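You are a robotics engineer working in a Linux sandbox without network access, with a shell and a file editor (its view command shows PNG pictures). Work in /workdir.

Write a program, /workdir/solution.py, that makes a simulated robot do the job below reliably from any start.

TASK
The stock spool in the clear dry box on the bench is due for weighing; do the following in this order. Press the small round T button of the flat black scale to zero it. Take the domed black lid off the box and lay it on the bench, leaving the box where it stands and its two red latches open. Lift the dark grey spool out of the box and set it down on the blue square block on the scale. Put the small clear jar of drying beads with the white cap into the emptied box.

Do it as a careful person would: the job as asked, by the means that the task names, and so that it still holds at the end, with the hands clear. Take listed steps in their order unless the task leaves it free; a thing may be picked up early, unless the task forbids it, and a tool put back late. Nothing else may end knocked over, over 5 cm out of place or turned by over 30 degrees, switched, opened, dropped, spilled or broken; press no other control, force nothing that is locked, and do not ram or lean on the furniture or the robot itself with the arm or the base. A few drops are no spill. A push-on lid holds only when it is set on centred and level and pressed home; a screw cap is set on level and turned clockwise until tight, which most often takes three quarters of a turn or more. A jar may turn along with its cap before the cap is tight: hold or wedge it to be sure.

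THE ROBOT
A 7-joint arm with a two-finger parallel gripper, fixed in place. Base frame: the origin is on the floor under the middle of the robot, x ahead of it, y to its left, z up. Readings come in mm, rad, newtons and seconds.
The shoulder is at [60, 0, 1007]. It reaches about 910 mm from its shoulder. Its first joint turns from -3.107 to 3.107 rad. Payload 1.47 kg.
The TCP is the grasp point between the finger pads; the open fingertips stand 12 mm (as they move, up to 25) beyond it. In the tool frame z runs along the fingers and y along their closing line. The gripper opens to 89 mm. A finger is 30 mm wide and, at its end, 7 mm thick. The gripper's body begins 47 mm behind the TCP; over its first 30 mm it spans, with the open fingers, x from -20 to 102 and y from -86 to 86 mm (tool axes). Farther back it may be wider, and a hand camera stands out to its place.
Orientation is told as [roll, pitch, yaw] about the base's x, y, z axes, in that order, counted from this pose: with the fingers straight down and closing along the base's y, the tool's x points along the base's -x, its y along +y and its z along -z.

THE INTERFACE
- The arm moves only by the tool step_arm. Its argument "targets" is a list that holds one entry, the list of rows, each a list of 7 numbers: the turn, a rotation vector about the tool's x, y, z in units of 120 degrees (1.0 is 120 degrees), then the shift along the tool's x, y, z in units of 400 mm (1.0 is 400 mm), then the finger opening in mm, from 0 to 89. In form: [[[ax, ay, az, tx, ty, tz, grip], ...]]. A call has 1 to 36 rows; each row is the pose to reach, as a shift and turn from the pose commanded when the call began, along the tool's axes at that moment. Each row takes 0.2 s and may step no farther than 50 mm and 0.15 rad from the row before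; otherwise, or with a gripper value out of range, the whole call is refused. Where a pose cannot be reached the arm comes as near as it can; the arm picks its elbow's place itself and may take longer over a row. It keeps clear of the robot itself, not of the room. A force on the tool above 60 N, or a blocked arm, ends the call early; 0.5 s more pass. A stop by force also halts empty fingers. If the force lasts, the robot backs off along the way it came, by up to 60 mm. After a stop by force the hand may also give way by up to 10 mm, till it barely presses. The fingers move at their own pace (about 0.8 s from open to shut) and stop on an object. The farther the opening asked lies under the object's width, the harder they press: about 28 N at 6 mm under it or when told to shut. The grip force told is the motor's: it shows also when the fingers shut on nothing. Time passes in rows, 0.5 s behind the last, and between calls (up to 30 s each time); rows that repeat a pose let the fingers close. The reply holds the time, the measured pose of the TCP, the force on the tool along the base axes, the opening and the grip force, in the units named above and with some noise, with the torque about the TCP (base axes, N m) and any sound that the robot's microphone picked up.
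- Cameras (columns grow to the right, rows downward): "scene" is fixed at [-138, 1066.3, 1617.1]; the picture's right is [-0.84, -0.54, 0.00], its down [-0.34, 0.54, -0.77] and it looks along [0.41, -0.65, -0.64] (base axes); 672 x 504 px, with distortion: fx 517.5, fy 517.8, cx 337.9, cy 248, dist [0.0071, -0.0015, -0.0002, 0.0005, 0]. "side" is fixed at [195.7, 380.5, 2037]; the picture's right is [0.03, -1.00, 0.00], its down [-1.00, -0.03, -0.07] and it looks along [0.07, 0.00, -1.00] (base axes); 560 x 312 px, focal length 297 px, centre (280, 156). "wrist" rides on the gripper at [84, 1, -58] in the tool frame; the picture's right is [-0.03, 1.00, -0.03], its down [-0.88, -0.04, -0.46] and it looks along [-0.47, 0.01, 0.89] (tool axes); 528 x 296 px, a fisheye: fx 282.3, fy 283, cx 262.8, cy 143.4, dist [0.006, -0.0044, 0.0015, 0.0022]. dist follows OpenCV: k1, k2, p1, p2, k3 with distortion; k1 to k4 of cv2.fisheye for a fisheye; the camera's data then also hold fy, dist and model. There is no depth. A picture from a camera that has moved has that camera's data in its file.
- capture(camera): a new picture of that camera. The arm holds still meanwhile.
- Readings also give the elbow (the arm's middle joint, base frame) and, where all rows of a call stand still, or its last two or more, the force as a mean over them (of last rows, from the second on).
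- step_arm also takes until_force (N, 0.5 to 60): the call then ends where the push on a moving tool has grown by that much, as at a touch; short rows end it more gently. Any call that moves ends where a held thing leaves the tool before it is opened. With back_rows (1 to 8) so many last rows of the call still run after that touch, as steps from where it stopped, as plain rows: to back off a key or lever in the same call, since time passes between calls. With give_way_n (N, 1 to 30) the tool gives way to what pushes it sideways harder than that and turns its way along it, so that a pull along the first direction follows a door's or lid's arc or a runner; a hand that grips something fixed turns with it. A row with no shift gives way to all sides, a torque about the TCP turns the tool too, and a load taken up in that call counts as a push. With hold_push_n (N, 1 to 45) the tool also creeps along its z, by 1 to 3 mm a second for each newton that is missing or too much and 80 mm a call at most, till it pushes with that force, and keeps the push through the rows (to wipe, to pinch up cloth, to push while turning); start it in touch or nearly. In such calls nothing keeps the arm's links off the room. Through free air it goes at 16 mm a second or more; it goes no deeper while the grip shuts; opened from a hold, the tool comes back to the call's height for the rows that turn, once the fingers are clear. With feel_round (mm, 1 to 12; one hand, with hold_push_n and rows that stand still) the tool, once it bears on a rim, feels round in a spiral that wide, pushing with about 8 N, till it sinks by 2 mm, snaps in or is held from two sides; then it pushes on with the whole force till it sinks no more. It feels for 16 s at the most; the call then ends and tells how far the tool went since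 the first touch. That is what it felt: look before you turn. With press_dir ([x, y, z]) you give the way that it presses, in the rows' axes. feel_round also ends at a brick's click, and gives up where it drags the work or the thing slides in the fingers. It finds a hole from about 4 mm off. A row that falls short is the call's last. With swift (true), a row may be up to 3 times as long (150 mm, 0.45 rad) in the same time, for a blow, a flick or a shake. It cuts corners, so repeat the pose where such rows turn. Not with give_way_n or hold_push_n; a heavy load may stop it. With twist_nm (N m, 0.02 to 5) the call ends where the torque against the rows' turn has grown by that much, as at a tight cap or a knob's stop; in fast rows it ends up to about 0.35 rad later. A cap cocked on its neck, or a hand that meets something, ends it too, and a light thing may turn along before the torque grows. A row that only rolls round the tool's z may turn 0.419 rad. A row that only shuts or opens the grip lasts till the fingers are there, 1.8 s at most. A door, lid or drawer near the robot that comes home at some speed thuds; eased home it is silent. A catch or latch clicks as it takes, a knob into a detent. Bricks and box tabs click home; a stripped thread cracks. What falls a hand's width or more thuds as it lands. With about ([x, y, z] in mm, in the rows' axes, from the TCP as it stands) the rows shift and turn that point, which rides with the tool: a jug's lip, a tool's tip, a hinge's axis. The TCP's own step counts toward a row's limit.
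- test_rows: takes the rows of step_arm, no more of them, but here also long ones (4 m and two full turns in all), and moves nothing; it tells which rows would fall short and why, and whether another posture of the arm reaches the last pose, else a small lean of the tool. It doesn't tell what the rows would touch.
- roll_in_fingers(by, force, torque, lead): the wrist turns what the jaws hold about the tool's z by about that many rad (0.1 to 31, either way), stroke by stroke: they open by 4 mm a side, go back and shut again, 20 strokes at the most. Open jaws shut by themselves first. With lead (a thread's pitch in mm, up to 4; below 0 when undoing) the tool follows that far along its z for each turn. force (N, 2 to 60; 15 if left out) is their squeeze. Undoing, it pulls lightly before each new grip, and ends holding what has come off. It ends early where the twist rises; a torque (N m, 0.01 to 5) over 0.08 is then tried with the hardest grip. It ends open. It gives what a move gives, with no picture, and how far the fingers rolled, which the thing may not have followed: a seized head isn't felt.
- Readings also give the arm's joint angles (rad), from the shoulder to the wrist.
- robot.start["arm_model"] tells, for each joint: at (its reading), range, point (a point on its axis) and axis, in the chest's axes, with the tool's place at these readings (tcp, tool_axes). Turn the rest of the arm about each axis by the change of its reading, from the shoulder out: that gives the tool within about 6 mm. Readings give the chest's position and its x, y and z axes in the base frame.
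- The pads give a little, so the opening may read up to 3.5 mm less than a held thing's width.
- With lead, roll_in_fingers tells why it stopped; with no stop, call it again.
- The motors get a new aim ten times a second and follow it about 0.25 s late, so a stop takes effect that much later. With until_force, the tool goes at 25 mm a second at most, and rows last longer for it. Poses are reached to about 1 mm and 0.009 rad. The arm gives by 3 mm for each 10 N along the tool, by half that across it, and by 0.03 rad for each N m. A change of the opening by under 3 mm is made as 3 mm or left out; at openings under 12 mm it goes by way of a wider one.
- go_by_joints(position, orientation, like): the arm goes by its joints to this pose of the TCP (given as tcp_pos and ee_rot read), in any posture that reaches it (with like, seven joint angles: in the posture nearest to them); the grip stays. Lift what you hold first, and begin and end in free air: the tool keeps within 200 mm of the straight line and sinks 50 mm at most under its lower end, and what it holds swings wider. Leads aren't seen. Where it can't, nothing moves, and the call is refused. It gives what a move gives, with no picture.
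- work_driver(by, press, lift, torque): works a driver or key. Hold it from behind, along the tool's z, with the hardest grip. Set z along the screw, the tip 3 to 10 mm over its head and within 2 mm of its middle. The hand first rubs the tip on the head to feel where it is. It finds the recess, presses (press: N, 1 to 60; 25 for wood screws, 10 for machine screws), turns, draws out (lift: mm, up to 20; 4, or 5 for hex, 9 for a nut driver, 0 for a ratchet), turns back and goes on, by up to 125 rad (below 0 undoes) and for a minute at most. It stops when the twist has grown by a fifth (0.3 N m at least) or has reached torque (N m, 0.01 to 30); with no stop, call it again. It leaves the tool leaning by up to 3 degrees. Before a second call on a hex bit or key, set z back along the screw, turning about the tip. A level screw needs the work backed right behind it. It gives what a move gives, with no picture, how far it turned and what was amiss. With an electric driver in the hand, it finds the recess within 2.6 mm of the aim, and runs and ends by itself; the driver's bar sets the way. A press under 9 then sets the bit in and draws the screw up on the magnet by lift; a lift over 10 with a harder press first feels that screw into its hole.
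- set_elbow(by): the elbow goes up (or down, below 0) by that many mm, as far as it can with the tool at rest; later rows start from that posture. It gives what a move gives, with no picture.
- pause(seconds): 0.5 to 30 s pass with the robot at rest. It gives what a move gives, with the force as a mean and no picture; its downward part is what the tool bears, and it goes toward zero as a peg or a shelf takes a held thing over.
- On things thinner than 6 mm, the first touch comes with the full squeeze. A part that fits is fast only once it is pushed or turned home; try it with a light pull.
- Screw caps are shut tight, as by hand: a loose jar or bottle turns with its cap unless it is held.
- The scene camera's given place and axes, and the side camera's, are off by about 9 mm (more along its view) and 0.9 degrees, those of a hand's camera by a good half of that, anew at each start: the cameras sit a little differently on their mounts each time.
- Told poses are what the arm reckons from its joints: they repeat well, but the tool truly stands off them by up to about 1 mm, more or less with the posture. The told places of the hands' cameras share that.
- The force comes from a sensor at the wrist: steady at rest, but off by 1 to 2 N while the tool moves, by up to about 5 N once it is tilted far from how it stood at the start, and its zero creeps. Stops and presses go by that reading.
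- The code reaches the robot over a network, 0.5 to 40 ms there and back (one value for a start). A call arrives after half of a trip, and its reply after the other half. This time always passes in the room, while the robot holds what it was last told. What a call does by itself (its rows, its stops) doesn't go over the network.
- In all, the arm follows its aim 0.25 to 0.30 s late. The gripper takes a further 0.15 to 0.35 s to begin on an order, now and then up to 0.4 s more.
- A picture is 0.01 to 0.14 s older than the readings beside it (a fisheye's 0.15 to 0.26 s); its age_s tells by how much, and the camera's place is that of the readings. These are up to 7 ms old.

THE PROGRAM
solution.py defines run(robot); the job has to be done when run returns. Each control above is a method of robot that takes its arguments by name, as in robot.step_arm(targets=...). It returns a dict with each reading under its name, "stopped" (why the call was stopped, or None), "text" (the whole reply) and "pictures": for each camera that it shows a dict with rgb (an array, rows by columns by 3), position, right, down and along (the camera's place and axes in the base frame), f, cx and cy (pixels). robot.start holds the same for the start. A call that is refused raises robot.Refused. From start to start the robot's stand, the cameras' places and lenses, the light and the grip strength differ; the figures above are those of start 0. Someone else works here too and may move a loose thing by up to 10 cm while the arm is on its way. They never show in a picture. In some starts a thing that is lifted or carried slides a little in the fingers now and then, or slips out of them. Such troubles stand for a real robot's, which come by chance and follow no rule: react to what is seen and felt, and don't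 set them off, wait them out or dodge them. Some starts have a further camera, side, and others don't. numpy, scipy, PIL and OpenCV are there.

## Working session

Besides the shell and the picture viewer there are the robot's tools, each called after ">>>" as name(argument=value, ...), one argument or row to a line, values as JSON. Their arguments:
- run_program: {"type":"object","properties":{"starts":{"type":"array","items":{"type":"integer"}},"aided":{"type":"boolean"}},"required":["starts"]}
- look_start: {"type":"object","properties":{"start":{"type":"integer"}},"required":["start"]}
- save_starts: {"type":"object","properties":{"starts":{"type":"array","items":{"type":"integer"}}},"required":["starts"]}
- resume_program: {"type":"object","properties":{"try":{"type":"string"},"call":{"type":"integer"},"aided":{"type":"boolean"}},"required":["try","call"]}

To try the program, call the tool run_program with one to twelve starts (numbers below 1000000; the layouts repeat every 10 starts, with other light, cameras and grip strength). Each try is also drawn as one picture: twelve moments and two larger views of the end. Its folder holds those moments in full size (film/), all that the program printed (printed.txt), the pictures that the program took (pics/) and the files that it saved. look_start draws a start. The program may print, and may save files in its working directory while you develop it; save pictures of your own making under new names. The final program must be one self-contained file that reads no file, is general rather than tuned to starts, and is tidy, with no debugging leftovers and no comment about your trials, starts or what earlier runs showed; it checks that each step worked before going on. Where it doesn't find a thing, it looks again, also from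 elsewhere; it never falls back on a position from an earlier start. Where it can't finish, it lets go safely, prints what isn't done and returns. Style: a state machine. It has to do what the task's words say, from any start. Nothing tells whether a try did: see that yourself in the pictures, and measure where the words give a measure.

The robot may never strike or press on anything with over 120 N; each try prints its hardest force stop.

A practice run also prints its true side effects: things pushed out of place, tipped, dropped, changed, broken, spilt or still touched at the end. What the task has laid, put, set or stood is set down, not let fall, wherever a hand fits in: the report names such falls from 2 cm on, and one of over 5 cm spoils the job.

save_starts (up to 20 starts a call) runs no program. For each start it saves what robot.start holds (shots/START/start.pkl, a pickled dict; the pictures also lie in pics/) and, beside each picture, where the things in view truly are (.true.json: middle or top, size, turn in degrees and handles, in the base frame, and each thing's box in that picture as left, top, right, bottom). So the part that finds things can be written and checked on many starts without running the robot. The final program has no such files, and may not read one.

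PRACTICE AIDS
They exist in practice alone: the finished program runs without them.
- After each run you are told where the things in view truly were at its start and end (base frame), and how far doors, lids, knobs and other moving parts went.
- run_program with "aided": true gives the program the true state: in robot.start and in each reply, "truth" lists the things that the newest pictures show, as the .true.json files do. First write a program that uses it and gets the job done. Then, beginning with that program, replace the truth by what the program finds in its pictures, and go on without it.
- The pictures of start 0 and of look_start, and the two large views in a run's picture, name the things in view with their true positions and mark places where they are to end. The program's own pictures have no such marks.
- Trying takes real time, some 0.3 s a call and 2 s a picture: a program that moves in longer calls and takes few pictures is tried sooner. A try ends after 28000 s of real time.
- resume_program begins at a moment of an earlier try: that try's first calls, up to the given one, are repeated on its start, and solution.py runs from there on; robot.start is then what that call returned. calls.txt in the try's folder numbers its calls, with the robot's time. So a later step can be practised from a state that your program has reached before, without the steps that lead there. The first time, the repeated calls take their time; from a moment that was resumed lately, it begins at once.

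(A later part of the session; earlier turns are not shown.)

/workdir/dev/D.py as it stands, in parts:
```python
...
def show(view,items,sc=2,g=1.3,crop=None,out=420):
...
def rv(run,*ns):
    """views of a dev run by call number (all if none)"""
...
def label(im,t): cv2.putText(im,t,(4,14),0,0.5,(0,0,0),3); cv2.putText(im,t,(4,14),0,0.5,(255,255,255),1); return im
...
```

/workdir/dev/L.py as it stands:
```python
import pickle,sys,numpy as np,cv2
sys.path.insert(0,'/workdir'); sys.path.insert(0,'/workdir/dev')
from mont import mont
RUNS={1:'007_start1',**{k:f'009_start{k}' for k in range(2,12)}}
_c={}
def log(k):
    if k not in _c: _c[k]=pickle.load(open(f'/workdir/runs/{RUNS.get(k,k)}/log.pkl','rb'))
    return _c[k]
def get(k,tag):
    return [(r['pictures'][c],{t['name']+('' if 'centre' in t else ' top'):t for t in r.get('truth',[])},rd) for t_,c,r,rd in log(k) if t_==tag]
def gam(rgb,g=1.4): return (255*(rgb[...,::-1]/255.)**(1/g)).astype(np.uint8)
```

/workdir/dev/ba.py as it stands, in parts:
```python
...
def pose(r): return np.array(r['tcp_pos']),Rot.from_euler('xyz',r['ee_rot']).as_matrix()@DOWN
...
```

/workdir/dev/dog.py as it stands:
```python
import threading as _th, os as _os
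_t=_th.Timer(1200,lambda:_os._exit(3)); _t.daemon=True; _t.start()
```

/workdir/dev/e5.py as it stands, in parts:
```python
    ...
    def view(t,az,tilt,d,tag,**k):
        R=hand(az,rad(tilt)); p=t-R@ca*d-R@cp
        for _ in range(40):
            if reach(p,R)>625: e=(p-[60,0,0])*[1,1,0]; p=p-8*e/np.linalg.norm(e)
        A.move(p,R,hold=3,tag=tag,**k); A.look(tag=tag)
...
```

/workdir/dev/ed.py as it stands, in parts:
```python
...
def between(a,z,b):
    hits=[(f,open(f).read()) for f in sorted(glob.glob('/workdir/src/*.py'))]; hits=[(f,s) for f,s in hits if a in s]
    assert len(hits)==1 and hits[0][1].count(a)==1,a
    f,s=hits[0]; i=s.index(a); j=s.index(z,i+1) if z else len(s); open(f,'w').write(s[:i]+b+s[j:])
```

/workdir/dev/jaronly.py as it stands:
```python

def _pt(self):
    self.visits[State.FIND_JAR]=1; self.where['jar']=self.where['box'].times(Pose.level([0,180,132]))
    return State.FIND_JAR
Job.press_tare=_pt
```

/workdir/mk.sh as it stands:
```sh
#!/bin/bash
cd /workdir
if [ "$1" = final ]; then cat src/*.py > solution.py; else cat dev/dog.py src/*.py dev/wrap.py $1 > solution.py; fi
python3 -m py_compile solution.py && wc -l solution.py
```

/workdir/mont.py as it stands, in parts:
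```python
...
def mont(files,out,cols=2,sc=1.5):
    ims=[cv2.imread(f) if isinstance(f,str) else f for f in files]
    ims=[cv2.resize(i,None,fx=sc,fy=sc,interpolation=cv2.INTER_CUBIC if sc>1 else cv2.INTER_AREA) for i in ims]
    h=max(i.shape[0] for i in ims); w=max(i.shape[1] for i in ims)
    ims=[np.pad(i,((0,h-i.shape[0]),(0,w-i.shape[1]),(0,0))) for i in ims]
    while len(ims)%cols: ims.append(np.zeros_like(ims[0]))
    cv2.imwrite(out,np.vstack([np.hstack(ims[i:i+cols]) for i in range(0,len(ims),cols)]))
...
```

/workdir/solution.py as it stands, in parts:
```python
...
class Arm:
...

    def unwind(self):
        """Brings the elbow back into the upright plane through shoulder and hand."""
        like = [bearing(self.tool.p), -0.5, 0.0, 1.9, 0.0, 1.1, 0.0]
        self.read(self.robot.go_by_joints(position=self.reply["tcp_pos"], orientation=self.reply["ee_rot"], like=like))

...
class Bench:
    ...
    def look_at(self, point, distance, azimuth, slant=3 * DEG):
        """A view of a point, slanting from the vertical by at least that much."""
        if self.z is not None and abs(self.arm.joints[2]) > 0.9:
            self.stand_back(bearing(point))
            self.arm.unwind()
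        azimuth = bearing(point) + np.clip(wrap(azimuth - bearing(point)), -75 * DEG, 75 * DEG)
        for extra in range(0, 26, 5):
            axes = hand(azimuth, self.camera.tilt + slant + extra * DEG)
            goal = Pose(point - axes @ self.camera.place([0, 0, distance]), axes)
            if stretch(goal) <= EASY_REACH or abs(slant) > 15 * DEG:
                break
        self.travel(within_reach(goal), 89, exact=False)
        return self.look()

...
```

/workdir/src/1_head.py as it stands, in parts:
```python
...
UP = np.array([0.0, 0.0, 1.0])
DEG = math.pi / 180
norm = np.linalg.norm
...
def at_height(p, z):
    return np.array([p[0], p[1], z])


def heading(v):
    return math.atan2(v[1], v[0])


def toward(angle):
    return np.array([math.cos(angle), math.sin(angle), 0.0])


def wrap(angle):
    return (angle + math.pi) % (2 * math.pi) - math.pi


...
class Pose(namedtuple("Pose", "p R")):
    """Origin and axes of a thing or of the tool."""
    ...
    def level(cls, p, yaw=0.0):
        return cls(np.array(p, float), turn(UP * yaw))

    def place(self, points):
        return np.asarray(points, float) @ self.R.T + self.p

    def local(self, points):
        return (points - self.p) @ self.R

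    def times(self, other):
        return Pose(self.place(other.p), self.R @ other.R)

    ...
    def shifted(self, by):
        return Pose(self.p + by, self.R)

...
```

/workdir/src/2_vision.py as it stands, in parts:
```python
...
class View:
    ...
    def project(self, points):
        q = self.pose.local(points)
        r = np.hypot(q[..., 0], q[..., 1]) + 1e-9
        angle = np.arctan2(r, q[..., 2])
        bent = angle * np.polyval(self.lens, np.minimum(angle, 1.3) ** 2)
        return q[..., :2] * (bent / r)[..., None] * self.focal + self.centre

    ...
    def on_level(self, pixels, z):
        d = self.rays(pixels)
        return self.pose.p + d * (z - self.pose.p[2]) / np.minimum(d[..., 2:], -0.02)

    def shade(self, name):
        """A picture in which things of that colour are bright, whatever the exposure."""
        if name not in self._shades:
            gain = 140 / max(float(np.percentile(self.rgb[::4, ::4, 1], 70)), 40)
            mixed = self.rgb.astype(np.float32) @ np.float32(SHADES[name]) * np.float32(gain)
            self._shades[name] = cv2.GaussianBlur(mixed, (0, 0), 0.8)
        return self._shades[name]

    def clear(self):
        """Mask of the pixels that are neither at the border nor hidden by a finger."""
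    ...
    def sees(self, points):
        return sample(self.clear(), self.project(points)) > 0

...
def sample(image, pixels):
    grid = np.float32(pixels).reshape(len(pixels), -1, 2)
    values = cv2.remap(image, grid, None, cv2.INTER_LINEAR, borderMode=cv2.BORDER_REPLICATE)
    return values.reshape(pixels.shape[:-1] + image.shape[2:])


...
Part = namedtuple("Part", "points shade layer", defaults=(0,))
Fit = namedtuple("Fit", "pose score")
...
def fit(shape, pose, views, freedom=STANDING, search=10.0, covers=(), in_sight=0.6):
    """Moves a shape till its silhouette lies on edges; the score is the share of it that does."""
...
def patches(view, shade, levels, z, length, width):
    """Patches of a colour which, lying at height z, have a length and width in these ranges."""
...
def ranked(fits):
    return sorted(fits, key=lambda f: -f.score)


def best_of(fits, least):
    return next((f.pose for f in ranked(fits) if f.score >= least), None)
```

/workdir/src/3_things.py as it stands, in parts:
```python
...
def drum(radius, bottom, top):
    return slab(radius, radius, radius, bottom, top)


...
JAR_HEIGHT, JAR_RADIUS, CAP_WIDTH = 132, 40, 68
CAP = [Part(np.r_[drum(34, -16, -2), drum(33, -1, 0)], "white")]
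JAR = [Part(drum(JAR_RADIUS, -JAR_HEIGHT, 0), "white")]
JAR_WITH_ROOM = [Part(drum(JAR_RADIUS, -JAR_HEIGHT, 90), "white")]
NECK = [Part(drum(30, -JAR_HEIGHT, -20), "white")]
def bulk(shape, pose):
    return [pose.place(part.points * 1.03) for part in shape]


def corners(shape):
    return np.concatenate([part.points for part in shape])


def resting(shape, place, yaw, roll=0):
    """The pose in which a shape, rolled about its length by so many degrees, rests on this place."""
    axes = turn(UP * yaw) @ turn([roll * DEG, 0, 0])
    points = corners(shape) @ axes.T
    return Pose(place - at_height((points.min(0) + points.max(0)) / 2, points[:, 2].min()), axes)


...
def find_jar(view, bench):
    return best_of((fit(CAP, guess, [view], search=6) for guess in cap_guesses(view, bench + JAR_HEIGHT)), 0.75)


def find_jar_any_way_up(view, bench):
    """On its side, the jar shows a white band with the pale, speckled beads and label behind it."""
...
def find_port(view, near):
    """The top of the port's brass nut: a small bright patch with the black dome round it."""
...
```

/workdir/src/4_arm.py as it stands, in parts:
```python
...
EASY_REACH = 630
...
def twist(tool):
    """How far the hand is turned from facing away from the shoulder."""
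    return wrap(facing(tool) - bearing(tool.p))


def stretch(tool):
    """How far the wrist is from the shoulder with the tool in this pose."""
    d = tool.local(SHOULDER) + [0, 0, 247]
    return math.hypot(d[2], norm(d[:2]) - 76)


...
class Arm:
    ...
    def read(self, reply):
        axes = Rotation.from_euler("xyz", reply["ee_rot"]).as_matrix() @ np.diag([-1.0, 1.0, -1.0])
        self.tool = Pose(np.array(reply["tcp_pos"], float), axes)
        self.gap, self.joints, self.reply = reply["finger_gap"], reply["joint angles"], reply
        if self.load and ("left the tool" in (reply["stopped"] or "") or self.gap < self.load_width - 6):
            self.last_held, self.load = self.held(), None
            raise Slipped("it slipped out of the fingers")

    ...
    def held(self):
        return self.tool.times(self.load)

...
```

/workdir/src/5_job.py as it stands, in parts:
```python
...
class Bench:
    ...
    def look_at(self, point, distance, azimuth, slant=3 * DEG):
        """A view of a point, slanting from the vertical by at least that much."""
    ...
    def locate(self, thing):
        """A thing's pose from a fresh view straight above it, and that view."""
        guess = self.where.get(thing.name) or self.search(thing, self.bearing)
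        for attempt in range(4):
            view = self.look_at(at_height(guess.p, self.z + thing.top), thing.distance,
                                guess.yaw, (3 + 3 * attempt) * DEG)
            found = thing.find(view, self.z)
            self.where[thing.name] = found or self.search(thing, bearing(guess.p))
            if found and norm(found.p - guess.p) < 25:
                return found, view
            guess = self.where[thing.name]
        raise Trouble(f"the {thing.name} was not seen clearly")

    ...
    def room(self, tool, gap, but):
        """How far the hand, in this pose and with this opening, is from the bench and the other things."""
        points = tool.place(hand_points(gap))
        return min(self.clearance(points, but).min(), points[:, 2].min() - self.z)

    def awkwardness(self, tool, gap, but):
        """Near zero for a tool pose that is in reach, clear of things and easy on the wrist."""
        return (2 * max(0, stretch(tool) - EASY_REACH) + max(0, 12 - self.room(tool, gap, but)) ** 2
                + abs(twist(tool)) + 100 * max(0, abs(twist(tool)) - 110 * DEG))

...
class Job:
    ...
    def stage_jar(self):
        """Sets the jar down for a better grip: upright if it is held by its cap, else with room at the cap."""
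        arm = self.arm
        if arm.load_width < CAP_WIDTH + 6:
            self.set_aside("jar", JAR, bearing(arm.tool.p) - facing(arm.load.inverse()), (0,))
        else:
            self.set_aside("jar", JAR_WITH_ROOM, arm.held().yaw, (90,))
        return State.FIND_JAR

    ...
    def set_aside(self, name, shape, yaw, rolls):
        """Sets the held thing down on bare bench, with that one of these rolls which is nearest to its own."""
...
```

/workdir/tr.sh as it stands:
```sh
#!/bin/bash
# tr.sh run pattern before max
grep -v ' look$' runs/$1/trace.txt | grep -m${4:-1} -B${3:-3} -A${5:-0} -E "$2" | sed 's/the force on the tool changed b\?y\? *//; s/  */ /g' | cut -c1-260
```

```bash
cd /workdir && cat > dev/J.py <<'E'
import sys; sys.path.insert(0,'/workdir/dev')
from D import *
RUNS=['032_start36','033_start38','035_start59','036_start59','040_start1080','041_start71']
def lying(run):
    out=[]
    for v in rv(run):
        t=v.T.get('desiccant jar'); c=v.T.get('jar lid')
        if not t or t['tilt']<80: continue
        p=np.array(t['centre']); a=toward((t['yaw']+90)*DEG)
        if c and abs(norm(np.array(c['centre'])-p)-60)<3 and c['tilt']>80 and (np.array(c['centre'])-p)@a<0: a=-a
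        v.jar=Pose(at_height(p+a*67.5,v.z+40),resting(JAR,p,heading(a)+math.pi/2,90).R)
        v.vis=v.sees(v.jar.place(corners(JAR))).mean()
        out.append(v)
    return out
E
cat > /tmp/a.py <<'E'
import sys; sys.path.insert(0,'dev')
from J import *
ims=[]
for run in RUNS:
    vs=[v for v in lying(run) if v.vis>0.99]
    v=min(vs,key=lambda v: norm(v.pose.p-v.jar.place([0,250,-130])))
    z=np.arange(-135,5,.5); r=[]
    for a in np.arange(-60,61,6)*DEG: r.append(sample(v.shade('white'),v.project(v.jar.place(np.c_[0*z+40*np.sin(a),0*z+40*np.cos(a),z]))))
    r=np.median(r,0); g=np.gradient(r)
    print(run,len(vs),v.tag,'label',z[np.argmax(g*(z<-95))],z[np.argmin(g*(z>-55)*(z<-25))],'white',r.max().round())
    ims.append(show(v,[(CAP+[Part(drum(40.3,-110,-44),'white')],v.jar)],crop=(v.jar.place([0,0,-66]),95),out=260,g=1.0))
mont(ims,'v/m.png',6,1)
E
python3 /tmp/a.py
```

```text
032_start36 7 find_jar:48 label -112.5 -40.5 white 146.0
033_start38 4 find_jar:44 label -112.0 -40.0 white 137.0
035_start59 6 find_jar:135 label -113.5 -41.0 white 139.0
036_start59 9 find_jar:37 label -114.5 -42.5 white 141.0
040_start1080 18 press_tare:46 label -113.5 -41.5 white 145.0
041_start71 14 press_tare:52 label -129.5 -37.0 white 135.0
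```

View /workdir/v/m.png

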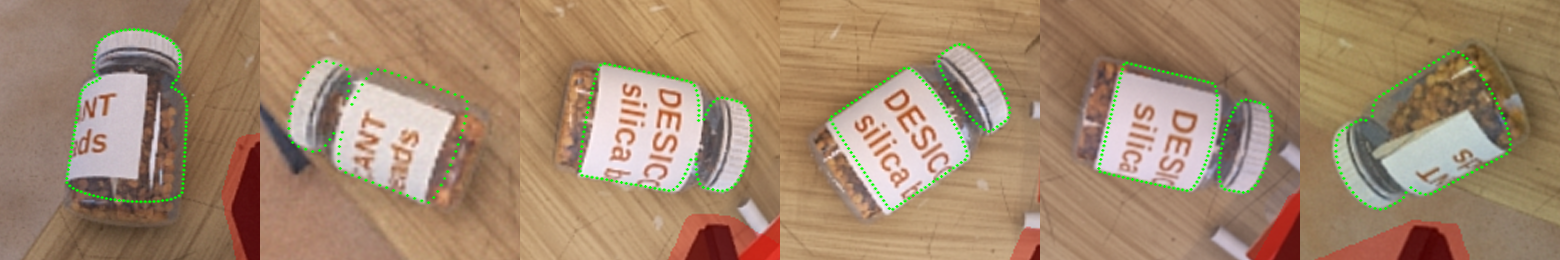

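```bash
cd /workdir && cat > dev/jt.py <<'E'
import sys; sys.path.insert(0,'dev')
from J import *
ok=n=0
for run in RUNS:
    s=''
    for v in lying(run):
        if v.vis<0.9 or 'grip' in v.tag: continue
        f=find_jar_any_way_up(v,v.z); e=v.jar.local(v.pose.p); n+=1
        if f is None: r='--'
        else:
            d=norm(f.p-v.jar.p); a=wrap(heading(f.R[:,2])-heading(v.jar.R[:,2]))/DEG; r=f'{d:.0f}mm{a:+.0f}' if f.tilt>1 else 'UPRIGHT'; ok+=d<10 and abs(a)<10
        s+=f' {v.n}({e[0]:.0f},{e[2]:.0f}):{r}'
    print(run,s)
print(ok,n)
E
python3 dev/jt.py
```

```text
032_start36  3(-219,-14):135mm+179 6(-182,97):135mm-179 9(-178,260):135mm-175 12(-229,417):-- 41(175,-265):2mm-0 44(136,-146):2mm-1 48(13,-177):1mm+0
033_start38  3(-225,186):136mm-178 6(-225,349):UPRIGHT 41(230,-292):2mm-0 44(189,-200):2mm-2
035_start59  135(-29,-147):1mm+0 139(-34,18):1mm-0 145(-16,17):0mm+0 148(-115,36):320mm+146 151(-16,17):1mm+1 154(-115,35):320mm+147 157(-14,17):1mm-0 160(-114,36):485mm-127 163(-17,16):1mm-0
036_start59  3(-287,-280):1mm-2 6(-268,-214):2mm+1 9(-267,-48):-- 12(-322,106):118mm-174 15(-427,233):545mm+129 22(-102,122):-- 28(-204,138):2mm+1 37(-11,-104):2mm+0 41(-36,17):2mm-1 63(-19,16):1mm-0
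040_start1080  3(-229,-168):1mm+0 6(-210,-122):114mm+179 9(-187,41):117mm-175 12(-221,202):2mm-2 15(-308,341):122mm-166 19(-167,-168):1mm-1 22(-42,87):-- 28(-90,126):1mm+0 34(-76,63):-- 37(-27,-8):-- 40(-16,-50):93mm-115 43(17,-78):1mm-0 46(26,-116):-- 49(44,-163):-- 52(-43,-130):1mm-0 55(63,-76):2mm-0 59(-191,-40):116mm-178 62(-224,-159):1mm-1 65(-190,83):1mm+1
041_start71  3(-230,-76):137mm+179 6(-215,3):137mm+179 9(-229,168):137mm-177 12(-299,319):828mm+177 15(-415,436):142mm-160 34(155,-377):-- 37(83,-327):-- 40(60,-290):-- 43(19,-274):-- 46(-3,-241):3mm+3 52(60,-205):2mm+3 60(218,-252):3mm+2 63(216,-127):3mm-0 66(253,-369):4mm+7
31 63
```

```bash
cd /workdir && python3 - <<'E'
s=open('dev/J.py').read()
s=s.replace("    for v in rv(run):\n","    vs=rv(run); caps=[np.array(v.T['jar lid']['centre']) for v in vs if 'jar lid' in v.T and v.T['jar lid']['tilt']>80]\n    for v in vs:\n")
s=s.replace("if c and abs(norm(np.array(c['centre'])-p)-60)<3 and c['tilt']>80 and (np.array(c['centre'])-p)@a<0: a=-a","if any(norm(c-(p-60*a))<8 for c in caps): a=-a")
open('dev/J.py','w').write(s)
E
cat > /tmp/a.py <<'E'
import sys; sys.path.insert(0,'dev')
from J import *
ims=[]
for run in RUNS:
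    for v in lying(run):
        if v.vis<0.9 or 'grip' in v.tag: continue
        f=find_jar_any_way_up(v,v.z)
        if f is not None and norm(f.p-v.jar.p)<10: continue
        if run=='035_start59' and v.n>150: continue
        ps=[p for p in patches(v,"white",range(70,180,12),v.z+40,(56,84),(10,60)) if norm(p.p-v.jar.place(-8*UP))<18]
        g=fit(CAP,v.jar,[v],search=6,covers=bulk(NECK,v.jar))
        im=show(v,[(CAP,f)],crop=(v.jar.place([0,0,-50]),95),out=200,g=1.0)
        ims.append(label(im,f'{run[9:]}:{v.n} p{len(ps)} s{g.score:.2f}'))
mont(ims,'v/m.png',8,1)
E
python3 /tmp/a.py
```

```text
(no output)
```

View /workdir/v/m.png

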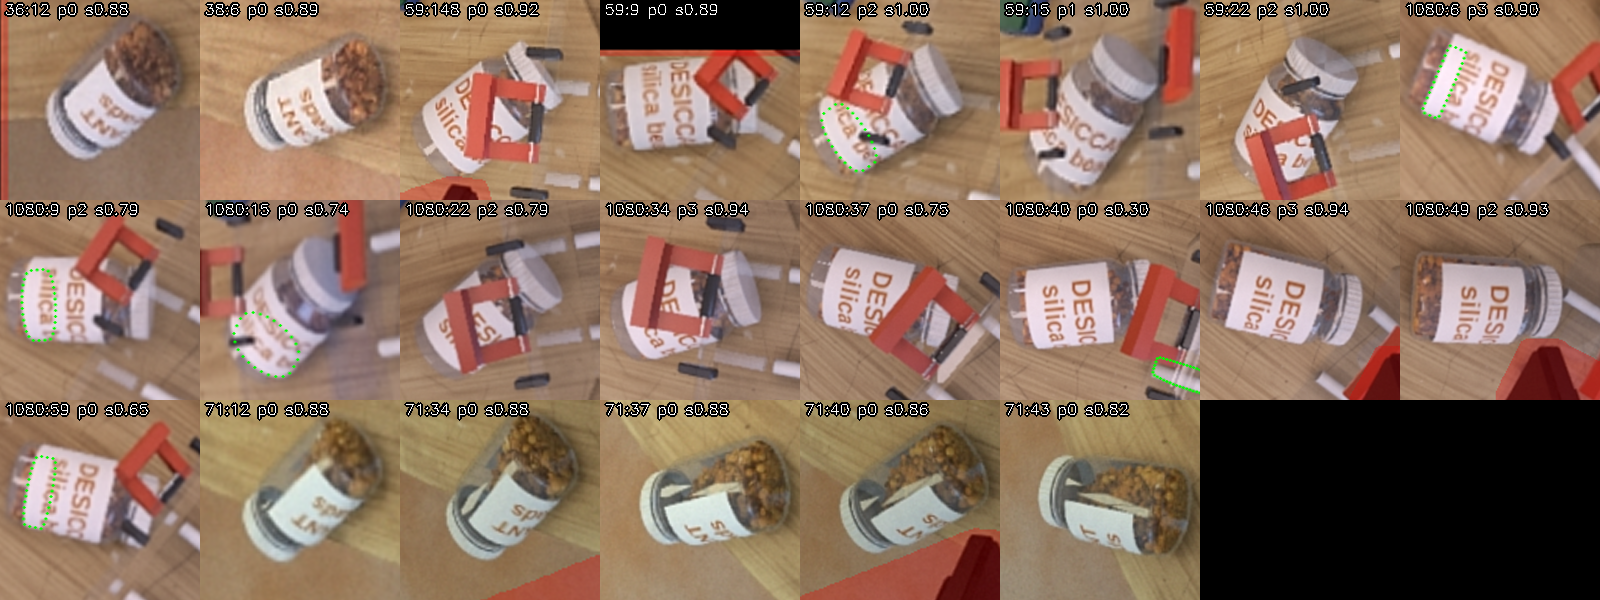

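```bash
cd /workdir && cat > dev/jn.py <<'E'
import sys; sys.path.insert(0,'/workdir/dev')
from J import *
def arcs(radius, *places):
    return np.array([(radius * math.sin(a), radius * math.cos(a), z) for z in places for a in np.linspace(-1.1, 1.1, 7)])
def cands(view,bench):
    white = view.shade("white")
    pixels = 2*np.argwhere(((white > 85) & (view.clear()>0))[::2, ::2])[:, ::-1]
    tops = view.on_level(pixels, bench + JAR_RADIUS + CAP_WIDTH / 2)
    tops = tops[norm(tops - view.pose.p, axis=1) < 560][:, None]
    if not len(tops): return []
    out=[]
    for yaw in range(0,360,12):
        axes = resting(JAR, UP, yaw*DEG, 90).R
        origins = tops - axes @ [0, 34, -8]
        cap, neck, ahead, flanks = (sample(white, view.project(origins + p @ axes.T)) for p in (arcs(34,-4,-12), arcs(40,-28,-35), arcs(34,9), np.array([(-43,0,-8),(43,0,-8)])))
        score = cap.mean(1) - cap.std(1) - np.max([neck.mean(1), ahead.mean(1), flanks.max(1)], 0)
        out.append(Fit(Pose(origins[np.argmax(score),0], axes), score.max()))
    return ranked(out)
def feats(view,g):
    f=fit(CAP,g.pose,[view],search=5,covers=bulk(NECK,g.pose)); white=view.shade('white')
    S=lambda im,p: sample(im,view.project(f.pose.place(p)))
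    size = math.ceil(13 * view.focal[0] / norm(view.pose.p - f.pose.p))
    sp=cv2.morphologyEx(white, cv2.MORPH_GRADIENT, np.ones((size, size)))
    cap=np.median(S(white,arcs(34,-4,-12)))
    body=arcs(32,*range(-122,-40,8))
    like=((sp>18)|(white>0.75*cap))&(view.shade('grey')>50)&(view.shade('red')<35)&(view.clear()>0)
    return f,dict(t=g.score,fit=f.score,body=S(np.float32(like),body).mean(),ahead=S(np.float32(like),arcs(32,*range(20,70,8))).mean(),neck=np.percentile(S(white,arcs(40,-28,-31,-35)),75)/cap,foot=np.median(S(white,arcs(38,-120,-126)))/cap,sp=np.mean(S(sp,body)>18))
if __name__=='__main__':
    R=[]
    for run in RUNS:
        for v in lying(run):
            if 'grip' in v.tag: continue
            t=time.time(); cs=cands(v,v.z)[:12]
            for k,g in enumerate(cs):
                f,d=feats(v,g); d.update(k=k,run=run,n=v.n,vis=v.vis,true=norm(f.pose.p-v.jar.p)<8 and f.pose.R[:,2]@v.jar.R[:,2]>.97,d=norm(f.pose.p-v.jar.p),a=wrap(heading(f.pose.R[:,2])-heading(v.jar.R[:,2]))/DEG); R.append(d)
    print(time.time()-t); pickle.dump(R,open('/tmp/R.pkl','wb'))
    T=[d for d in R if d['true']]; print(len({(d['run'],d['n']) for d in T}),len({(d['run'],d['n']) for d in R if d['vis']>.9}))
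    for k in ('k','t','fit','body','ahead','neck','foot','sp'):
        print(k,np.percentile([d[k] for d in T],[2,10,50,90,98]).round(2),np.percentile([d[k] for d in R if not d['true'] and d['fit']>.7 and d['body']>.7],[2,10,50,90,98]).round(2))
E
python3 dev/jn.py
```

```text
0.1346278190612793
44 63
k [ 0.    0.    3.    9.   10.12] [ 0.  1.  6. 10. 11.]
t [13.4  22.22 37.16 56.83 70.22] [16.15 23.29 31.15 38.64 44.09]
fit [0.73 0.86 0.95 1.   1.  ] [0.71 0.73 0.77 0.89 0.95]
body [0.67 0.75 0.99 1.   1.  ] [0.71 0.73 0.86 0.97 0.99]
ahead [0.   0.05 0.38 0.49 0.65] [0.   0.02 0.19 0.57 0.99]
neck [0.37 0.41 0.48 0.58 0.74] [0.54 0.75 1.   1.03 1.05]
foot [0.24 0.33 0.42 0.58 0.66] [0.22 0.25 0.31 0.78 0.96]
sp [0.82 0.91 0.99 1.   1.  ] [0.34 0.53 0.61 0.94 0.95]
```

```bash
cd /workdir && cat > /tmp/e.py <<'E'
import sys; sys.path.insert(0,'dev'); from ed import *
between('''def find_jar_any_way_up(view, bench):''','''def find_port(view, near):''','''def upper_arcs(radius, *places):
    """Points on the upper side of a lying jar, at these places along it."""
    return np.array([(radius * math.sin(a), radius * math.cos(a), z)
                     for z in places for a in np.linspace(-1.1, 1.1, 7)])


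def lying_cap_guesses(view, bench):
    """Poses that put the cap on a white band with nothing white at its neck, ahead of it or beside it."""
    white = view.shade("white")
    pixels = 2 * np.argwhere(((white > 85) & view.clear())[::2, ::2])[:, ::-1]
    crests = view.on_level(pixels, bench + JAR_RADIUS + CAP_WIDTH / 2)
    crests = crests[norm(crests - view.pose.p, axis=1) < 560]
    if not len(crests):
        return []
    probes = upper_arcs(34, -4, -12), upper_arcs(40, -28, -35), upper_arcs(34, 9), [(-43, 0, -8), (43, 0, -8)]
    guesses = []
    for yaw in range(0, 360, 12):
        jar = Pose(0 * UP, resting(JAR, UP, yaw * DEG, 90).R).times(Pose.level([0, -CAP_WIDTH / 2, 8]))
        cap, neck, ahead, beside = (sample(white, view.project(crests[:, None] + jar.place(p))) for p in probes)
        score = cap.mean(1) - cap.std(1) - np.max([np.percentile(neck, 75, axis=1), ahead.mean(1), beside.max(1)], 0)
        guesses.append(Fit(jar.shifted(crests[np.argmax(score)]), score.max()))
    return [guess.pose for guess in guesses if guess.score > 10]


def find_jar_any_way_up(view, bench):
    """On its side, the jar shows its cap as a band, with the speckled beads and label behind it."""
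    size = math.ceil(12 * view.focal[0] / (view.pose.p[2] - bench))
    speckled = np.uint8(cv2.morphologyEx(view.shade("white"), cv2.MORPH_GRADIENT, np.ones((size, size))) > 18)
    speckled &= (view.shade("grey") > 50) & (view.shade("red") < 35) & view.clear()
    body = upper_arcs(32, *range(-122, -40, 8))
    fits = [fit(CAP, guess, [view], search=5, covers=bulk(NECK, guess)) for guess in lying_cap_guesses(view, bench)]
    lying = [f for f in fits if sample(speckled, view.project(f.pose.place(body))).mean() > 0.8]
    return find_jar(view, bench) or best_of(lying, 0.78)


''')
E
python3 /tmp/e.py; python3 dev/jt.py; cat > /tmp/a.py <<'E'
import sys; sys.path.insert(0,'dev')
from J import *
n=0
for run in [f'035_start{k}' for k in range(50,62) if k!=59]:
    for v in rv(run,'survey','find_jar','find_lid','find_spool'):
        n+=1
        old=find_jar; import D; D.find_jar=lambda *a: None
        f=find_jar_any_way_up(v,v.z); D.find_jar=old
        if f is not None: print(run,v.tag,f.p.round(),old(v,v.z) is not None)
print(n)
E
python3 /tmp/a.py
```

```text
032_start36  3(219,-121):1mm-1 6(182,-232):1mm-1 9(178,-395):-- 12(229,-552):-- 41(175,-265):2mm-0 44(136,-146):2mm-2 48(13,-177):1mm+0
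033_start38  3(225,-321):-- 6(225,-484):UPRIGHT 41(230,-292):-- 44(189,-200):2mm-1
035_start59  135(-29,-147):1mm+0 139(-34,18):1mm+1 145(-16,17):1mm+0 148(-115,36):-- 151(-16,17):1mm+0 154(-115,35):-- 157(-14,17):1mm-1 160(-114,36):-- 163(-17,16):1mm-2
036_start59  3(-287,-280):-- 6(-268,-214):-- 9(-267,-48):3mm+4 12(-322,106):-- 15(-427,233):-- 22(-102,122):-- 28(-204,138):2mm+1 37(-11,-104):2mm+1 41(-36,17):1mm+0 63(-19,16):2mm-1
040_start1080  3(-229,-168):1mm-0 6(-210,-122):-- 9(-187,41):-- 12(-221,202):2mm-2 15(-308,341):-- 19(-167,-168):2mm-0 22(-42,87):-- 28(-90,126):1mm-1 34(-76,63):-- 37(-27,-8):-- 40(-16,-50):-- 43(17,-78):1mm-0 46(26,-116):1mm-1 49(44,-163):1mm+0 52(-43,-130):1mm-0 55(63,-76):2mm-1 59(-191,-40):-- 62(-224,-159):1mm-1 65(-190,83):2mm-1
041_start71  3(230,-59):2mm-1 6(215,-138):3mm-1 9(229,-303):-- 12(299,-454):-- 15(415,-571):-- 34(155,-377):-- 37(83,-327):3mm+2 40(60,-290):3mm+3 43(19,-274):3mm+1 46(-3,-241):3mm+1 52(60,-205):2mm+2 60(218,-252):-- 63(216,-127):3mm-0 66(253,-369):--
36 63
241
```

```bash
cd /workdir && cat > /tmp/e.py <<'E'
import sys; sys.path.insert(0,'dev'); from ed import *
rep("return find_jar(view, bench) or best_of(lying, 0.78)","return best_of(lying, 0.75) or find_jar(view, bench)")
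rep("view.project(f.pose.place(body))).mean() > 0.8]","view.project(f.pose.place(body))).mean() > 0.72]")
rep("if guess.score > 10]","if guess.score > 3]")
rep('''        """A thing's pose from a fresh view straight above it, and that view."""''','''        """A thing's pose from a fresh view straight above it (above its foot, if it lies), and that view."""''')
rep('''            view = self.look_at(at_height(guess.p, self.z + thing.top), thing.distance,''','''            view = self.look_at(at_height(guess.place(-115 * UP), self.z + thing.top), thing.distance,''')
E
python3 /tmp/e.py; python3 dev/jt.py | tr ' ' '\n' | grep -vE ':[0-4]mm[-+][0-3]$' | tr '\n' ' '; python3 /tmp/a.py; ./mk.sh dev/jaronly.py
```

```text
032_start36  9(178,-395):-- 12(229,-552):-- 033_start38  3(225,-321):-- 6(225,-484):UPRIGHT 41(230,-292):-- 035_start59  148(-115,36):-- 160(-114,36):-- 036_start59  3(-287,-280):-- 6(-268,-214):-- 9(-267,-48):3mm+4 12(-322,106):-- 15(-427,233):-- 040_start1080  6(-210,-122):-- 9(-187,41):4mm-5 15(-308,341):-- 34(-76,63):117mm-172 37(-27,-8):-- 40(-16,-50):-- 59(-191,-40):-- 041_start71  9(229,-303):-- 12(299,-454):-- 15(415,-571):-- 60(218,-252):-- 66(253,-369):-- 41 63 035_start50 find_lid:71 [169. 615. 893.] False
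035_start50 find_spool:99 [262. 484. 893.] True
035_start55 find_spool:111 [700. 125. 885.] False
241
1449 solution.py
```

```bash
cd /workdir && cat > /tmp/e.py <<'E'
import sys; sys.path.insert(0,'dev'); from ed import *
rep("best_of(lying, 0.75)","best_of(lying, 0.78)")
rep(".mean() > 0.72]",".mean() > 0.8]")
rep("if guess.score > 3]","if guess.score > 10]")
E
python3 /tmp/e.py; python3 dev/jt.py | tail -1; ./mk.sh dev/jaronly.py
```

```text
36 63
1449 solution.py
```

>>> resume_program(
  try="039_start1080",
  call=144,
  aided=true,
)

```text
start 1080: the program ran to its end; ended at 332 s after 77 calls; force stops 0; side effects: none; picture: runs/042_start1080/film.png
truly, at the start (base frame, mm): kitchen scale tare button middle [568.0, 154.0, 872.0], slid to -0.0 (shut 0.0, open 2.0); rear dry box middle [242.0, 579.0, 940.0], turned -41.0 degrees; filament spool middle [242.0, 579.0, 961.0], turned 49.0 degrees; weighing riser top [599.0, 290.0, 901.0], turned -63.0 degrees; desiccant jar middle [21.0, 705.0, 917.0], turned -41.0 degrees; rear dry box top [242.0, 579.0, 863.0], turned -41.0 degrees; rear dry box right latch middle [302.0, 527.0, 1033.0], turned to 60.0 degrees (shut 0.0, open 60.0)
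truly, at the end (base frame, mm): kitchen scale tare button middle [568.0, 154.0, 872.0], slid to -0.0 (shut 0.0, open 2.0); rear dry box middle [242.0, 579.0, 940.0], turned -41.0 degrees; filament spool middle [604.0, 297.0, 1001.0], turned -131.0 degrees; weighing riser top [599.0, 290.0, 901.0], turned -63.0 degrees; desiccant jar middle [-13.0, 623.0, 893.0], turned -104.0 degrees; rear dry box top [242.0, 579.0, 863.0], turned -41.0 degrees; rear dry box left latch middle [182.0, 631.0, 1033.0], turned to 60.0 degrees (shut 0.0, open 60.0); jar lid middle [45.0, 607.0, 893.0], turned -104.0 degrees; rear dry box right latch middle [302.0, 527.0, 1033.0], turned to 60.0 degrees (shut 0.0, open 60.0)
truly, parts that move: kitchen scale tare button slides from 0 (shut) to 2 (open) mm: -0 at the start, -0 to -0 on the way, -0 at the end; rear dry box right latch turns from 0 (shut) to 60 (open) degrees: 60 at the start, 60 to 60 on the way, 60 at the end; rear dry box left latch turns from 0 (shut) to 60 (open) degrees: 60 at the start, 60 to 60 on the way, 60 at the end
Not done: putting the jar into the box (a pose was out of reach).
TROUBLE stage_jar Trouble('a pose was out of reach') | TROUBLE stage_jar Trouble('a pose was out of reach') | TROUBLE stage_jar Trouble('a pose was out of reach') | TROUBLE stage_jar Trouble('a pose was out of reach') | TROUBLE stage_jar Trouble('a pose was out of reach') | TROUBLE stage_jar Trouble('a pose was out of reach') | TROUBLE stage_jar Trouble('a pose was out of reach') | TROUBLE stage_jar Trouble('a pose was out of reach')
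```

```bash
cd /workdir && ./tr.sh 042_start1080 "STATE grip_lying" 0 1 19 | cut -c1-250; tail -8 runs/042_start1080/trace.txt | cut -c1-330
```

```text
STATE grip_lying_jar
 41 284.4 [ 69 671 926] st 640 F [0.3, -0.6, 0.2] g 88.8 
 42 285.3 [ 67 672 927] st 640 F [0.5, -0.3, 0.1] g 88.8 
 43 286.2 [ 80 670 916] st 634 F [0.2, -0.2, 0.4] g 88.8 
 44 289.2 [106 669 896] st 625 F [-0.1, -0.4, 0.3] g 88.8 u3 
 45 291.5 [106 669 896] st 625 F [0.1, -0.4, 0.6] g 78.8 
 46 293.1 [106 670 920] st 628 F [0.0, -0.4, -1.2] g 78.8 [jar in hand [20. -1. 30.] tilt 90]
STATE stage_jar
 47 294.7 [106 666 942] st 627 F [0.3, -0.4, -1.4] g 78.8 [jar in hand [20. 0. 30.] tilt 90]
 48 296.9 [-43 609 942] st 627 F [0.4, -0.2, -1.1] g 78.8 [jar in hand [20. -0. 29.] tilt 90]
 49 298.4 [-48 633 941] st 647 F [0.5, -0.3, -0.9] g 78.8 OUT OF REACH row 2 (row 2: the arm is stretched; short by 11.0 mm and 0.0 rad)[1.908, 1.272, 0.784, 0.389, -1.525, 2.079, 2.328] [jar in hand [20. -0. 30.] tilt 90]
TROUBLE stage_jar Trouble('a pose was out of reach')
STATE stage_jar
 50 300.1 [-43 613 941] st 628 F [0.1, -0.5, -1.1] g 78.8 [jar in hand [21. -0. 30.] tilt 90]
 51 300.8 [-42 614 941] st 628 F [0.4, -0.2, -1.3] g 78.8 [jar in hand [20. 1. 29.] tilt 90]
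 52 301.8 [-45 634 941] st 647 F [0.4, -0.5, -1.6] g 78.8 OUT OF REACH row 2 (row 2: the arm is stretched; short by 13.0 mm and 0.0 rad)[1.908, 1.274, 0.775, 0.382, -1.522, 2.077, 2.321] [jar in hand [21. -0. 29.] tilt 90]
TROUBLE stage_jar Trouble('a pose was out of reach')
STATE stage_jar
 53 303.4 [-41 614 942] st 628 F [0.5, -0.3, -1.0] g 78.8 [jar in hand [20. -0. 29.] tilt 90]
 54 304.1 [-42 613 940] st 627 F [0.2, -0.3, -1.1] g 78.8 [jar in hand [20. -1. 30.] tilt 90]
   70 322.1 [-47 632 942] st 647 F [0.0, -0.3, -1.8] g 78.4    OUT OF REACH row 2 (row 2: the arm is stretched; short by 14.0 mm and 0.0 rad)[1.915, 1.278, 0.782, 0.372, -1.529, 2.084, 2.318]  [jar in hand [19. -0. 31.] tilt 90]
TROUBLE stage_jar Trouble('a pose was out of reach')
   71 325.4 [-46 632 897] st 642 F [0.0, -0.5, 0.9] g 78.4 u5 row 14: the force on the tool changed b    [jar in hand [20. -0. 30.] tilt 90]
   72 327.2 [-47 632 897] st 642 F [-0.1, -0.7, 0.0] g 88.8      <jar moved [-2. -5. -1.] tilt 90.0>
   73 328.5 [-47 631 927] st 645 F [0.1, -0.6, 0.1] g 88.8      <jar moved [0. 2. 0.] tilt 90.0>
STATE withdraw
   74 329.6 [-42 604 987] st 629 F [0.6, -0.3, 0.2] g 88.8      <jar moved [1. 3. 1.] tilt 90.0>
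   75 331.8 [ -28  529 1168] st 629 F [0.4, -0.2, 0.0] g 88.8     
```

```bash
cd /workdir && cat > /tmp/e.py <<'E'
import sys; sys.path.insert(0,'dev'); from ed import *
between('''        return (2 * max(0, stretch(tool) - EASY_REACH)''','''                + abs(twist(tool)) + 100''','''        beyond = max(0, stretch(tool) - EASY_REACH)
        return (2 * beyond + max(0, beyond - 10) ** 2 + max(0, 12 - self.room(tool, gap, but)) ** 2
''')
rep('''            self.set_aside("jar", JAR_WITH_ROOM, arm.held().yaw, (90,))''','''            crosswise = arm.held().yaw + math.copysign(70 * DEG, twist(arm.tool)) - twist(arm.tool)
            self.set_aside("jar", JAR_WITH_ROOM, crosswise, (90,))''')
E
python3 /tmp/e.py; ./mk.sh dev/jaronly.py
```

```text
1451 solution.py
```

>>> resume_program(
  try="039_start1080",
  call=144,
  aided=true,
)

```text
start 1080: the program ran to its end; ended at 418 s after 122 calls; force stops 0; side effects: none; picture: runs/043_start1080/film.png
truly, at the start (base frame, mm): kitchen scale tare button middle [568.0, 154.0, 872.0], slid to -0.0 (shut 0.0, open 2.0); rear dry box middle [242.0, 579.0, 940.0], turned -41.0 degrees; filament spool middle [242.0, 579.0, 961.0], turned 49.0 degrees; weighing riser top [599.0, 290.0, 901.0], turned -63.0 degrees; desiccant jar middle [21.0, 705.0, 917.0], turned -41.0 degrees; rear dry box top [242.0, 579.0, 863.0], turned -41.0 degrees; rear dry box right latch middle [302.0, 527.0, 1033.0], turned to 60.0 degrees (shut 0.0, open 60.0)
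truly, at the end (base frame, mm): kitchen scale tare button middle [568.0, 154.0, 872.0], slid to -0.0 (shut 0.0, open 2.0); rear dry box middle [243.0, 579.0, 940.0], turned -41.0 degrees; filament spool middle [604.0, 297.0, 1001.0], turned -131.0 degrees; weighing riser top [599.0, 290.0, 901.0], turned -63.0 degrees; desiccant jar middle [244.0, 578.0, 929.0], turned 82.0 degrees; rear dry box right latch middle [303.0, 527.0, 1033.0], turned to 59.7 degrees (shut 0.0, open 60.0); rear dry box left latch middle [183.0, 631.0, 1033.0], turned to 60.0 degrees (shut 0.0, open 60.0); jar lid middle [244.0, 578.0, 989.0], turned 82.0 degrees; rear dry box lid middle [403.0, 414.0, 882.0], turned -43.0 degrees; sanding block middle [406.0, 721.0, 868.0], turned -22.0 degrees; printed clip middle [491.0, 616.0, 861.0], turned 153.0 degrees; nail brush middle [306.0, 824.0, 870.0], turned -105.0 degrees; sponge middle [164.0, 856.0, 869.0]
truly, parts that move: kitchen scale tare button slides from 0 (shut) to 2 (open) mm: -0 at the start, -0 to -0 on the way, -0 at the end; rear dry box right latch turns from 0 (shut) to 60 (open) degrees: 60 at the start, 59.7 to 60 on the way, 59.7 at the end; rear dry box left latch turns from 0 (shut) to 60 (open) degrees: 60 at the start, 60 to 60 on the way, 60 at the end
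TROUBLE stage_jar Trouble("the arm was stopped: stopped in row 9: the arm was blocked (arm near the robot's bo | TROUBLE grip_jar Trouble('a pose was out of reach')
```

>>> resume_program(
  try="035_start59",
  call=129,
  aided=true,
)

```text
start 59: the program ran to its end; ended at 381 s after 110 calls; force stops 0; side effects: none; picture: runs/044_start59/film.png
truly, at the start (base frame, mm): kitchen scale tare button middle [591.0, 130.0, 867.0], slid to -0.0 (shut 0.0, open 2.0); rear dry box middle [330.0, 598.0, 935.0], turned -49.0 degrees; filament spool middle [330.0, 598.0, 956.0], turned 41.0 degrees; weighing riser top [642.0, 254.0, 895.0], turned -91.0 degrees; desiccant jar middle [129.0, 755.0, 912.0], turned -49.0 degrees; rear dry box top [330.0, 598.0, 858.0], turned -49.0 degrees; rear dry box right latch middle [382.0, 538.0, 1028.0], turned to 60.0 degrees (shut 0.0, open 60.0); rear dry box lid middle [330.0, 598.0, 1051.0], turned -49.0 degrees
truly, at the end (base frame, mm): kitchen scale tare button middle [591.0, 130.0, 867.0], slid to -0.0 (shut 0.0, open 2.0); rear dry box middle [330.0, 598.0, 935.0], turned -49.0 degrees; filament spool middle [638.0, 249.0, 996.0], turned 40.0 degrees; weighing riser top [642.0, 254.0, 895.0], turned -91.0 degrees; desiccant jar middle [330.0, 598.0, 923.0], turned 63.0 degrees; rear dry box top [330.0, 598.0, 858.0], turned -49.0 degrees; rear dry box right latch middle [382.0, 538.0, 1028.0], turned to 60.0 degrees (shut 0.0, open 60.0); rear dry box left latch middle [278.0, 658.0, 1028.0], turned to 60.0 degrees (shut 0.0, open 60.0); jar lid middle [329.0, 599.0, 983.0], turned 63.0 degrees; rear dry box lid middle [471.0, 416.0, 876.0], turned -49.0 degrees; printed clip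 middle [521.0, 574.0, 856.0], turned 180.0 degrees; sanding block middle [519.0, 678.0, 863.0], turned -18.0 degrees; nail brush middle [456.0, 805.0, 865.0], turned -143.0 degrees
truly, parts that move: kitchen scale tare button slides from 0 (shut) to 2 (open) mm: -0 at the start, -0 to -0 on the way, -0 at the end; rear dry box right latch turns from 0 (shut) to 60 (open) degrees: 60 at the start, 60 to 60 on the way, 60 at the end; rear dry box left latch turns from 0 (shut) to 60 (open) degrees: 60 at the start, 60 to 60 on the way, 60 at the end
smooth
```

>>> resume_program(
  try="037_start71",
  call=120,
  aided=true,
)

```text
start 71: the program ran to its end; ended at 404 s after 157 calls; force stops 0; side effects: none; picture: runs/045_start71/film.png
truly, at the start (base frame, mm): kitchen scale tare button middle [545.0, 60.0, 867.0], slid to -0.0 (shut 0.0, open 2.0); rear dry box middle [304.0, 538.0, 935.0], turned -52.0 degrees; filament spool middle [304.0, 538.0, 956.0], turned 39.0 degrees; weighing riser top [604.0, 148.0, 896.0], turned -42.0 degrees; desiccant jar middle [110.0, 703.0, 912.0], turned -52.0 degrees; rear dry box top [304.0, 538.0, 858.0], turned -52.0 degrees; rear dry box lid middle [304.0, 538.0, 1051.0], turned -52.0 degrees; rear dry box left latch middle [255.0, 600.0, 1028.0], turned to 60.0 degrees (shut 0.0, open 60.0); rear dry box right latch middle [353.0, 475.0, 1028.0], turned to 60.0 degrees (shut 0.0, open 60.0)
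truly, at the end (base frame, mm): kitchen scale tare button middle [545.0, 60.0, 867.0], slid to -0.0 (shut 0.0, open 2.0); rear dry box middle [304.0, 537.0, 935.0], turned -52.0 degrees; filament spool middle [596.0, 143.0, 996.0], turned 38.0 degrees; weighing riser top [604.0, 148.0, 896.0], turned -42.0 degrees; desiccant jar middle [305.0, 536.0, 922.0], turned 140.0 degrees; rear dry box top [304.0, 537.0, 858.0], turned -52.0 degrees; rear dry box right latch middle [353.0, 475.0, 1028.0], turned to 60.0 degrees (shut 0.0, open 60.0); rear dry box left latch middle [255.0, 600.0, 1028.0], turned to 60.0 degrees (shut 0.0, open 60.0); jar lid middle [305.0, 536.0, 982.0], turned 140.0 degrees; rear dry box lid middle [439.0, 350.0, 877.0], turned -52.0 degrees; printed clip middle [509.0, 526.0, 856.0], turned 111.0 degrees; sanding block middle [520.0, 639.0, 863.0], turned -14.0 degrees; nail brush middle [441.0, 767.0, 865.0], turned -75.0 degrees; sponge middle [313.0, 817.0, 864.0]
truly, parts that move: kitchen scale tare button slides from 0 (shut) to 2 (open) mm: -0 at the start, -0 to -0 on the way, -0 at the end; rear dry box left latch turns from 0 (shut) to 60 (open) degrees: 60 at the start, 60 to 60 on the way, 60 at the end; rear dry box right latch turns from 0 (shut) to 60 (open) degrees: 60 at the start, 60 to 60 on the way, 60 at the end; dryer heat dial turns from -50 (shut) to 50 (open) degrees: -50 at the start, -50 to -50 on the way, -50 at the end
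TROUBLE stage_jar Slipped('it slipped out of the fingers') | TROUBLE grip_jar Slipped('it slipped out of the fingers') | TROUBLE stow_jar Slipped('it slipped out of the fingers')
```

```bash
cd /workdir; ./tr.sh 043_start1080 TROUBLE 4 2 4 | cut -c1-250; echo; ./tr.sh 045_start71 TROUBLE 3 3 0 | cut -c1-170
```

```text
 46 292.2 [106 670 917] st 626 F [0.1, -0.3, -1.8] g 78.8 [jar in hand [23. -0. 27.] tilt 90]
STATE stage_jar
 47 293.8 [107 669 938] st 628 F [0.8, -0.2, -1.5] g 78.8 [jar in hand [22. -0. 27.] tilt 90]
 48 296.1 [-37 701 937] st 624 F [-1.0, -0.9, -1.0] g 78.0 row 9: the arm was blocked (arm near th [jar in hand [22. 0. 28.] tilt 90]
TROUBLE stage_jar Trouble("the arm was stopped: stopped in row 9: the arm was blocked (arm near the robot's body); the commanded pose is now the measured one")
STATE stage_jar
 49 297.3 [-34 701 937] st 624 F [0.3, -0.6, -1.4] g 78.0 [jar in hand [23. -0. 28.] tilt 90]
 50 298.7 [-64 700 938] st 570 F [0.1, -0.5, -1.4] g 78.0 [jar in hand [23. -1. 28.] tilt 90]
 51 299.5 [-63 702 938] st 571 F [0.3, -0.2, -1.2] g 78.0 [jar in hand [22. -0. 28.] tilt 90]
--
STATE grip_jar
 84 356.4 [ 148 583 1147] st 500 F [-0.1, -0.3, 0.0] g 86.1 OUT OF REACH row 1 (row 1: joint 6, 7 at its end (1 is at the shoulder); short by 33.0 mm and 0.035 rad)[1.175, 0.899, 1.48, 0.417, 1.913, -1.573, -3.082] 
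 85 357.1 [ 130 590 1133] st 500 F [0.1, -0.3, -0.4] g 86.1 OUT OF REACH row 1 (row 1: joint 6 at its end (1 is at the shoulder); short by 12.0 mm and 0.017 rad)[1.171, 0.951, 1.648, 0.496, 1.749, -1.597, -3.007] 
 86 358.1 [ 123 592 1127] st 499 F [0.1, -0.3, 0.0] g 86.1 OUT OF REACH row 2 (row 2: joint 6 at its end (1 is at the shoulder); short by 10.0 mm and 0.017 rad)[1.154, 0.984, 1.747, 0.567, 1.658, -1.618, -2.955] 
TROUBLE grip_jar Trouble('a pose was out of reach')
STATE find_jar
 87 360.0 [ 193 419 1282] st 480 F [0.0, -0.5, 0.3] g 88.8 
 88 361.0 [ 191 421 1282] st 480 F [0.2, -0.6, 0.1] g 88.8 
 89 366.1 [ 191 421 1282] st 481 F [-0.1, -0.4, 0.4] g 88.8 

 58 263.8 [-46 703 921] st 540 F [0.4, 0.3, -2.2] g 68.0 [jar in hand [-64. -2. 8.] tilt 90]
STATE stage_jar
 59 266.8 [ -46 703 1028] st 568 F [0.3, 0.4, -0.2] g 51.5 row 11: the held thing left the tool; t [jar in hand [ 15. 4. 128.] tilt 13]
TROUBLE stage_jar Slipped('it slipped out of the fingers')
--
 100 328.7 [118 623 984] st 498 F [0.2, 0.3, -0.2] g 86.1 u3 
 101 330.6 [118 623 984] st 498 F [0.0, 0.0, 0.2] g 68.0 
 102 332.2 [ 118 623 1009] st 508 F [0.3, 0.2, -0.5] g 52.0 row 5: the held thing left the tool; th [jar in hand [-29. -0. 93.] tilt 0]
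TROUBLE grip_jar Slipped('it slipped out of the fingers')
--
 120 351.9 [ 117 627 1009] st 513 F [0.4, 0.2, -2.3] g 68.0 [jar in hand [-23. 0. 68.] tilt 0]
STATE stow_jar
 121 353.2 [ 135 625 1067] st 539 F [0.2, -0.1, -0.7] g 52.0 row 5: the held thing left the tool; th [jar in hand [-54. -32. 139.] tilt 20]
TROUBLE stow_jar Slipped('it slipped out of the fingers')
```

```bash
cd /workdir && cat > /tmp/a.py <<'E'
import sys; sys.path.insert(0,'dev')
from D import *
for v in rv('043_start1080'):
    if v.n>55: print(v.tag,np.round(v.rd['joint angles'],1))
A=np.array([v.rd['joint angles'] for k in range(50,62) for v in rv(f'035_start{k}')])
print(A.min(0),A.max(0))
E
python3 /tmp/a.py
```

```text
find_jar:59 [ 1.2 -0.1  0.2  1.8 -0.3  1.   0.6]
find_jar:62 [ 1.3  0.3  0.4  1.5  0.1  0.9 -0.5]
grip_lying_jar:65 [1.5 0.6 0.1 1.4 0.3 0.7 0.9]
find_jar:80 [ 1.4  0.6  0.   0.6  2.8 -1.4 -2.6]
find_jar:83 [ 1.2  0.9  1.5  0.4  1.9 -1.6 -3.1]
find_jar:92 [ 1.1 -0.1  0.3  1.8 -0.3  1.   0.6]
find_jar:95 [ 1.2  0.1  0.5  1.7 -0.2  0.8  0.2]
grip_jar:98 [ 1.3  0.4  0.4  1.5 -0.2  0.9  0.1]
stow_jar:107 [ 0.8  0.   0.4  1.6  0.3  1.2 -1.3]
stow_jar:108 [ 0.8  0.   0.4  1.6  0.3  1.2 -1.3]
find_jar:120 [ 0.8 -0.1  0.5  1.8 -0.2  1.   0.6]
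[-0.735 -1.281 -1.848  0.785 -1.426 -0.147 -2.072] [2.325 1.438 2.115 2.684 1.515 2.194 1.95 ]
```

```bash
cd /workdir && cat > /tmp/e.py <<'E'
import sys; sys.path.insert(0,'dev'); from ed import *
rep("if self.z is not None and abs(self.arm.joints[2]) > 0.9:","if self.z is not None and self.arm.wound_up():")
rep('''    def unwind(self):
''','''    def wound_up(self):
        """Whether the elbow has swung far to one side or the wrist has flipped over."""
        return abs(self.joints[2]) > 0.9 or abs(self.joints[4]) > 1.8

    def unwind(self):
''')
E
python3 /tmp/e.py && ./mk.sh final && cp solution.py sol_046.py && awk 'length>120{print FNR": "length}' solution.py; grep -cE "truth|pickle|open\(" solution.py
```

```text
1403 solution.py
0
```

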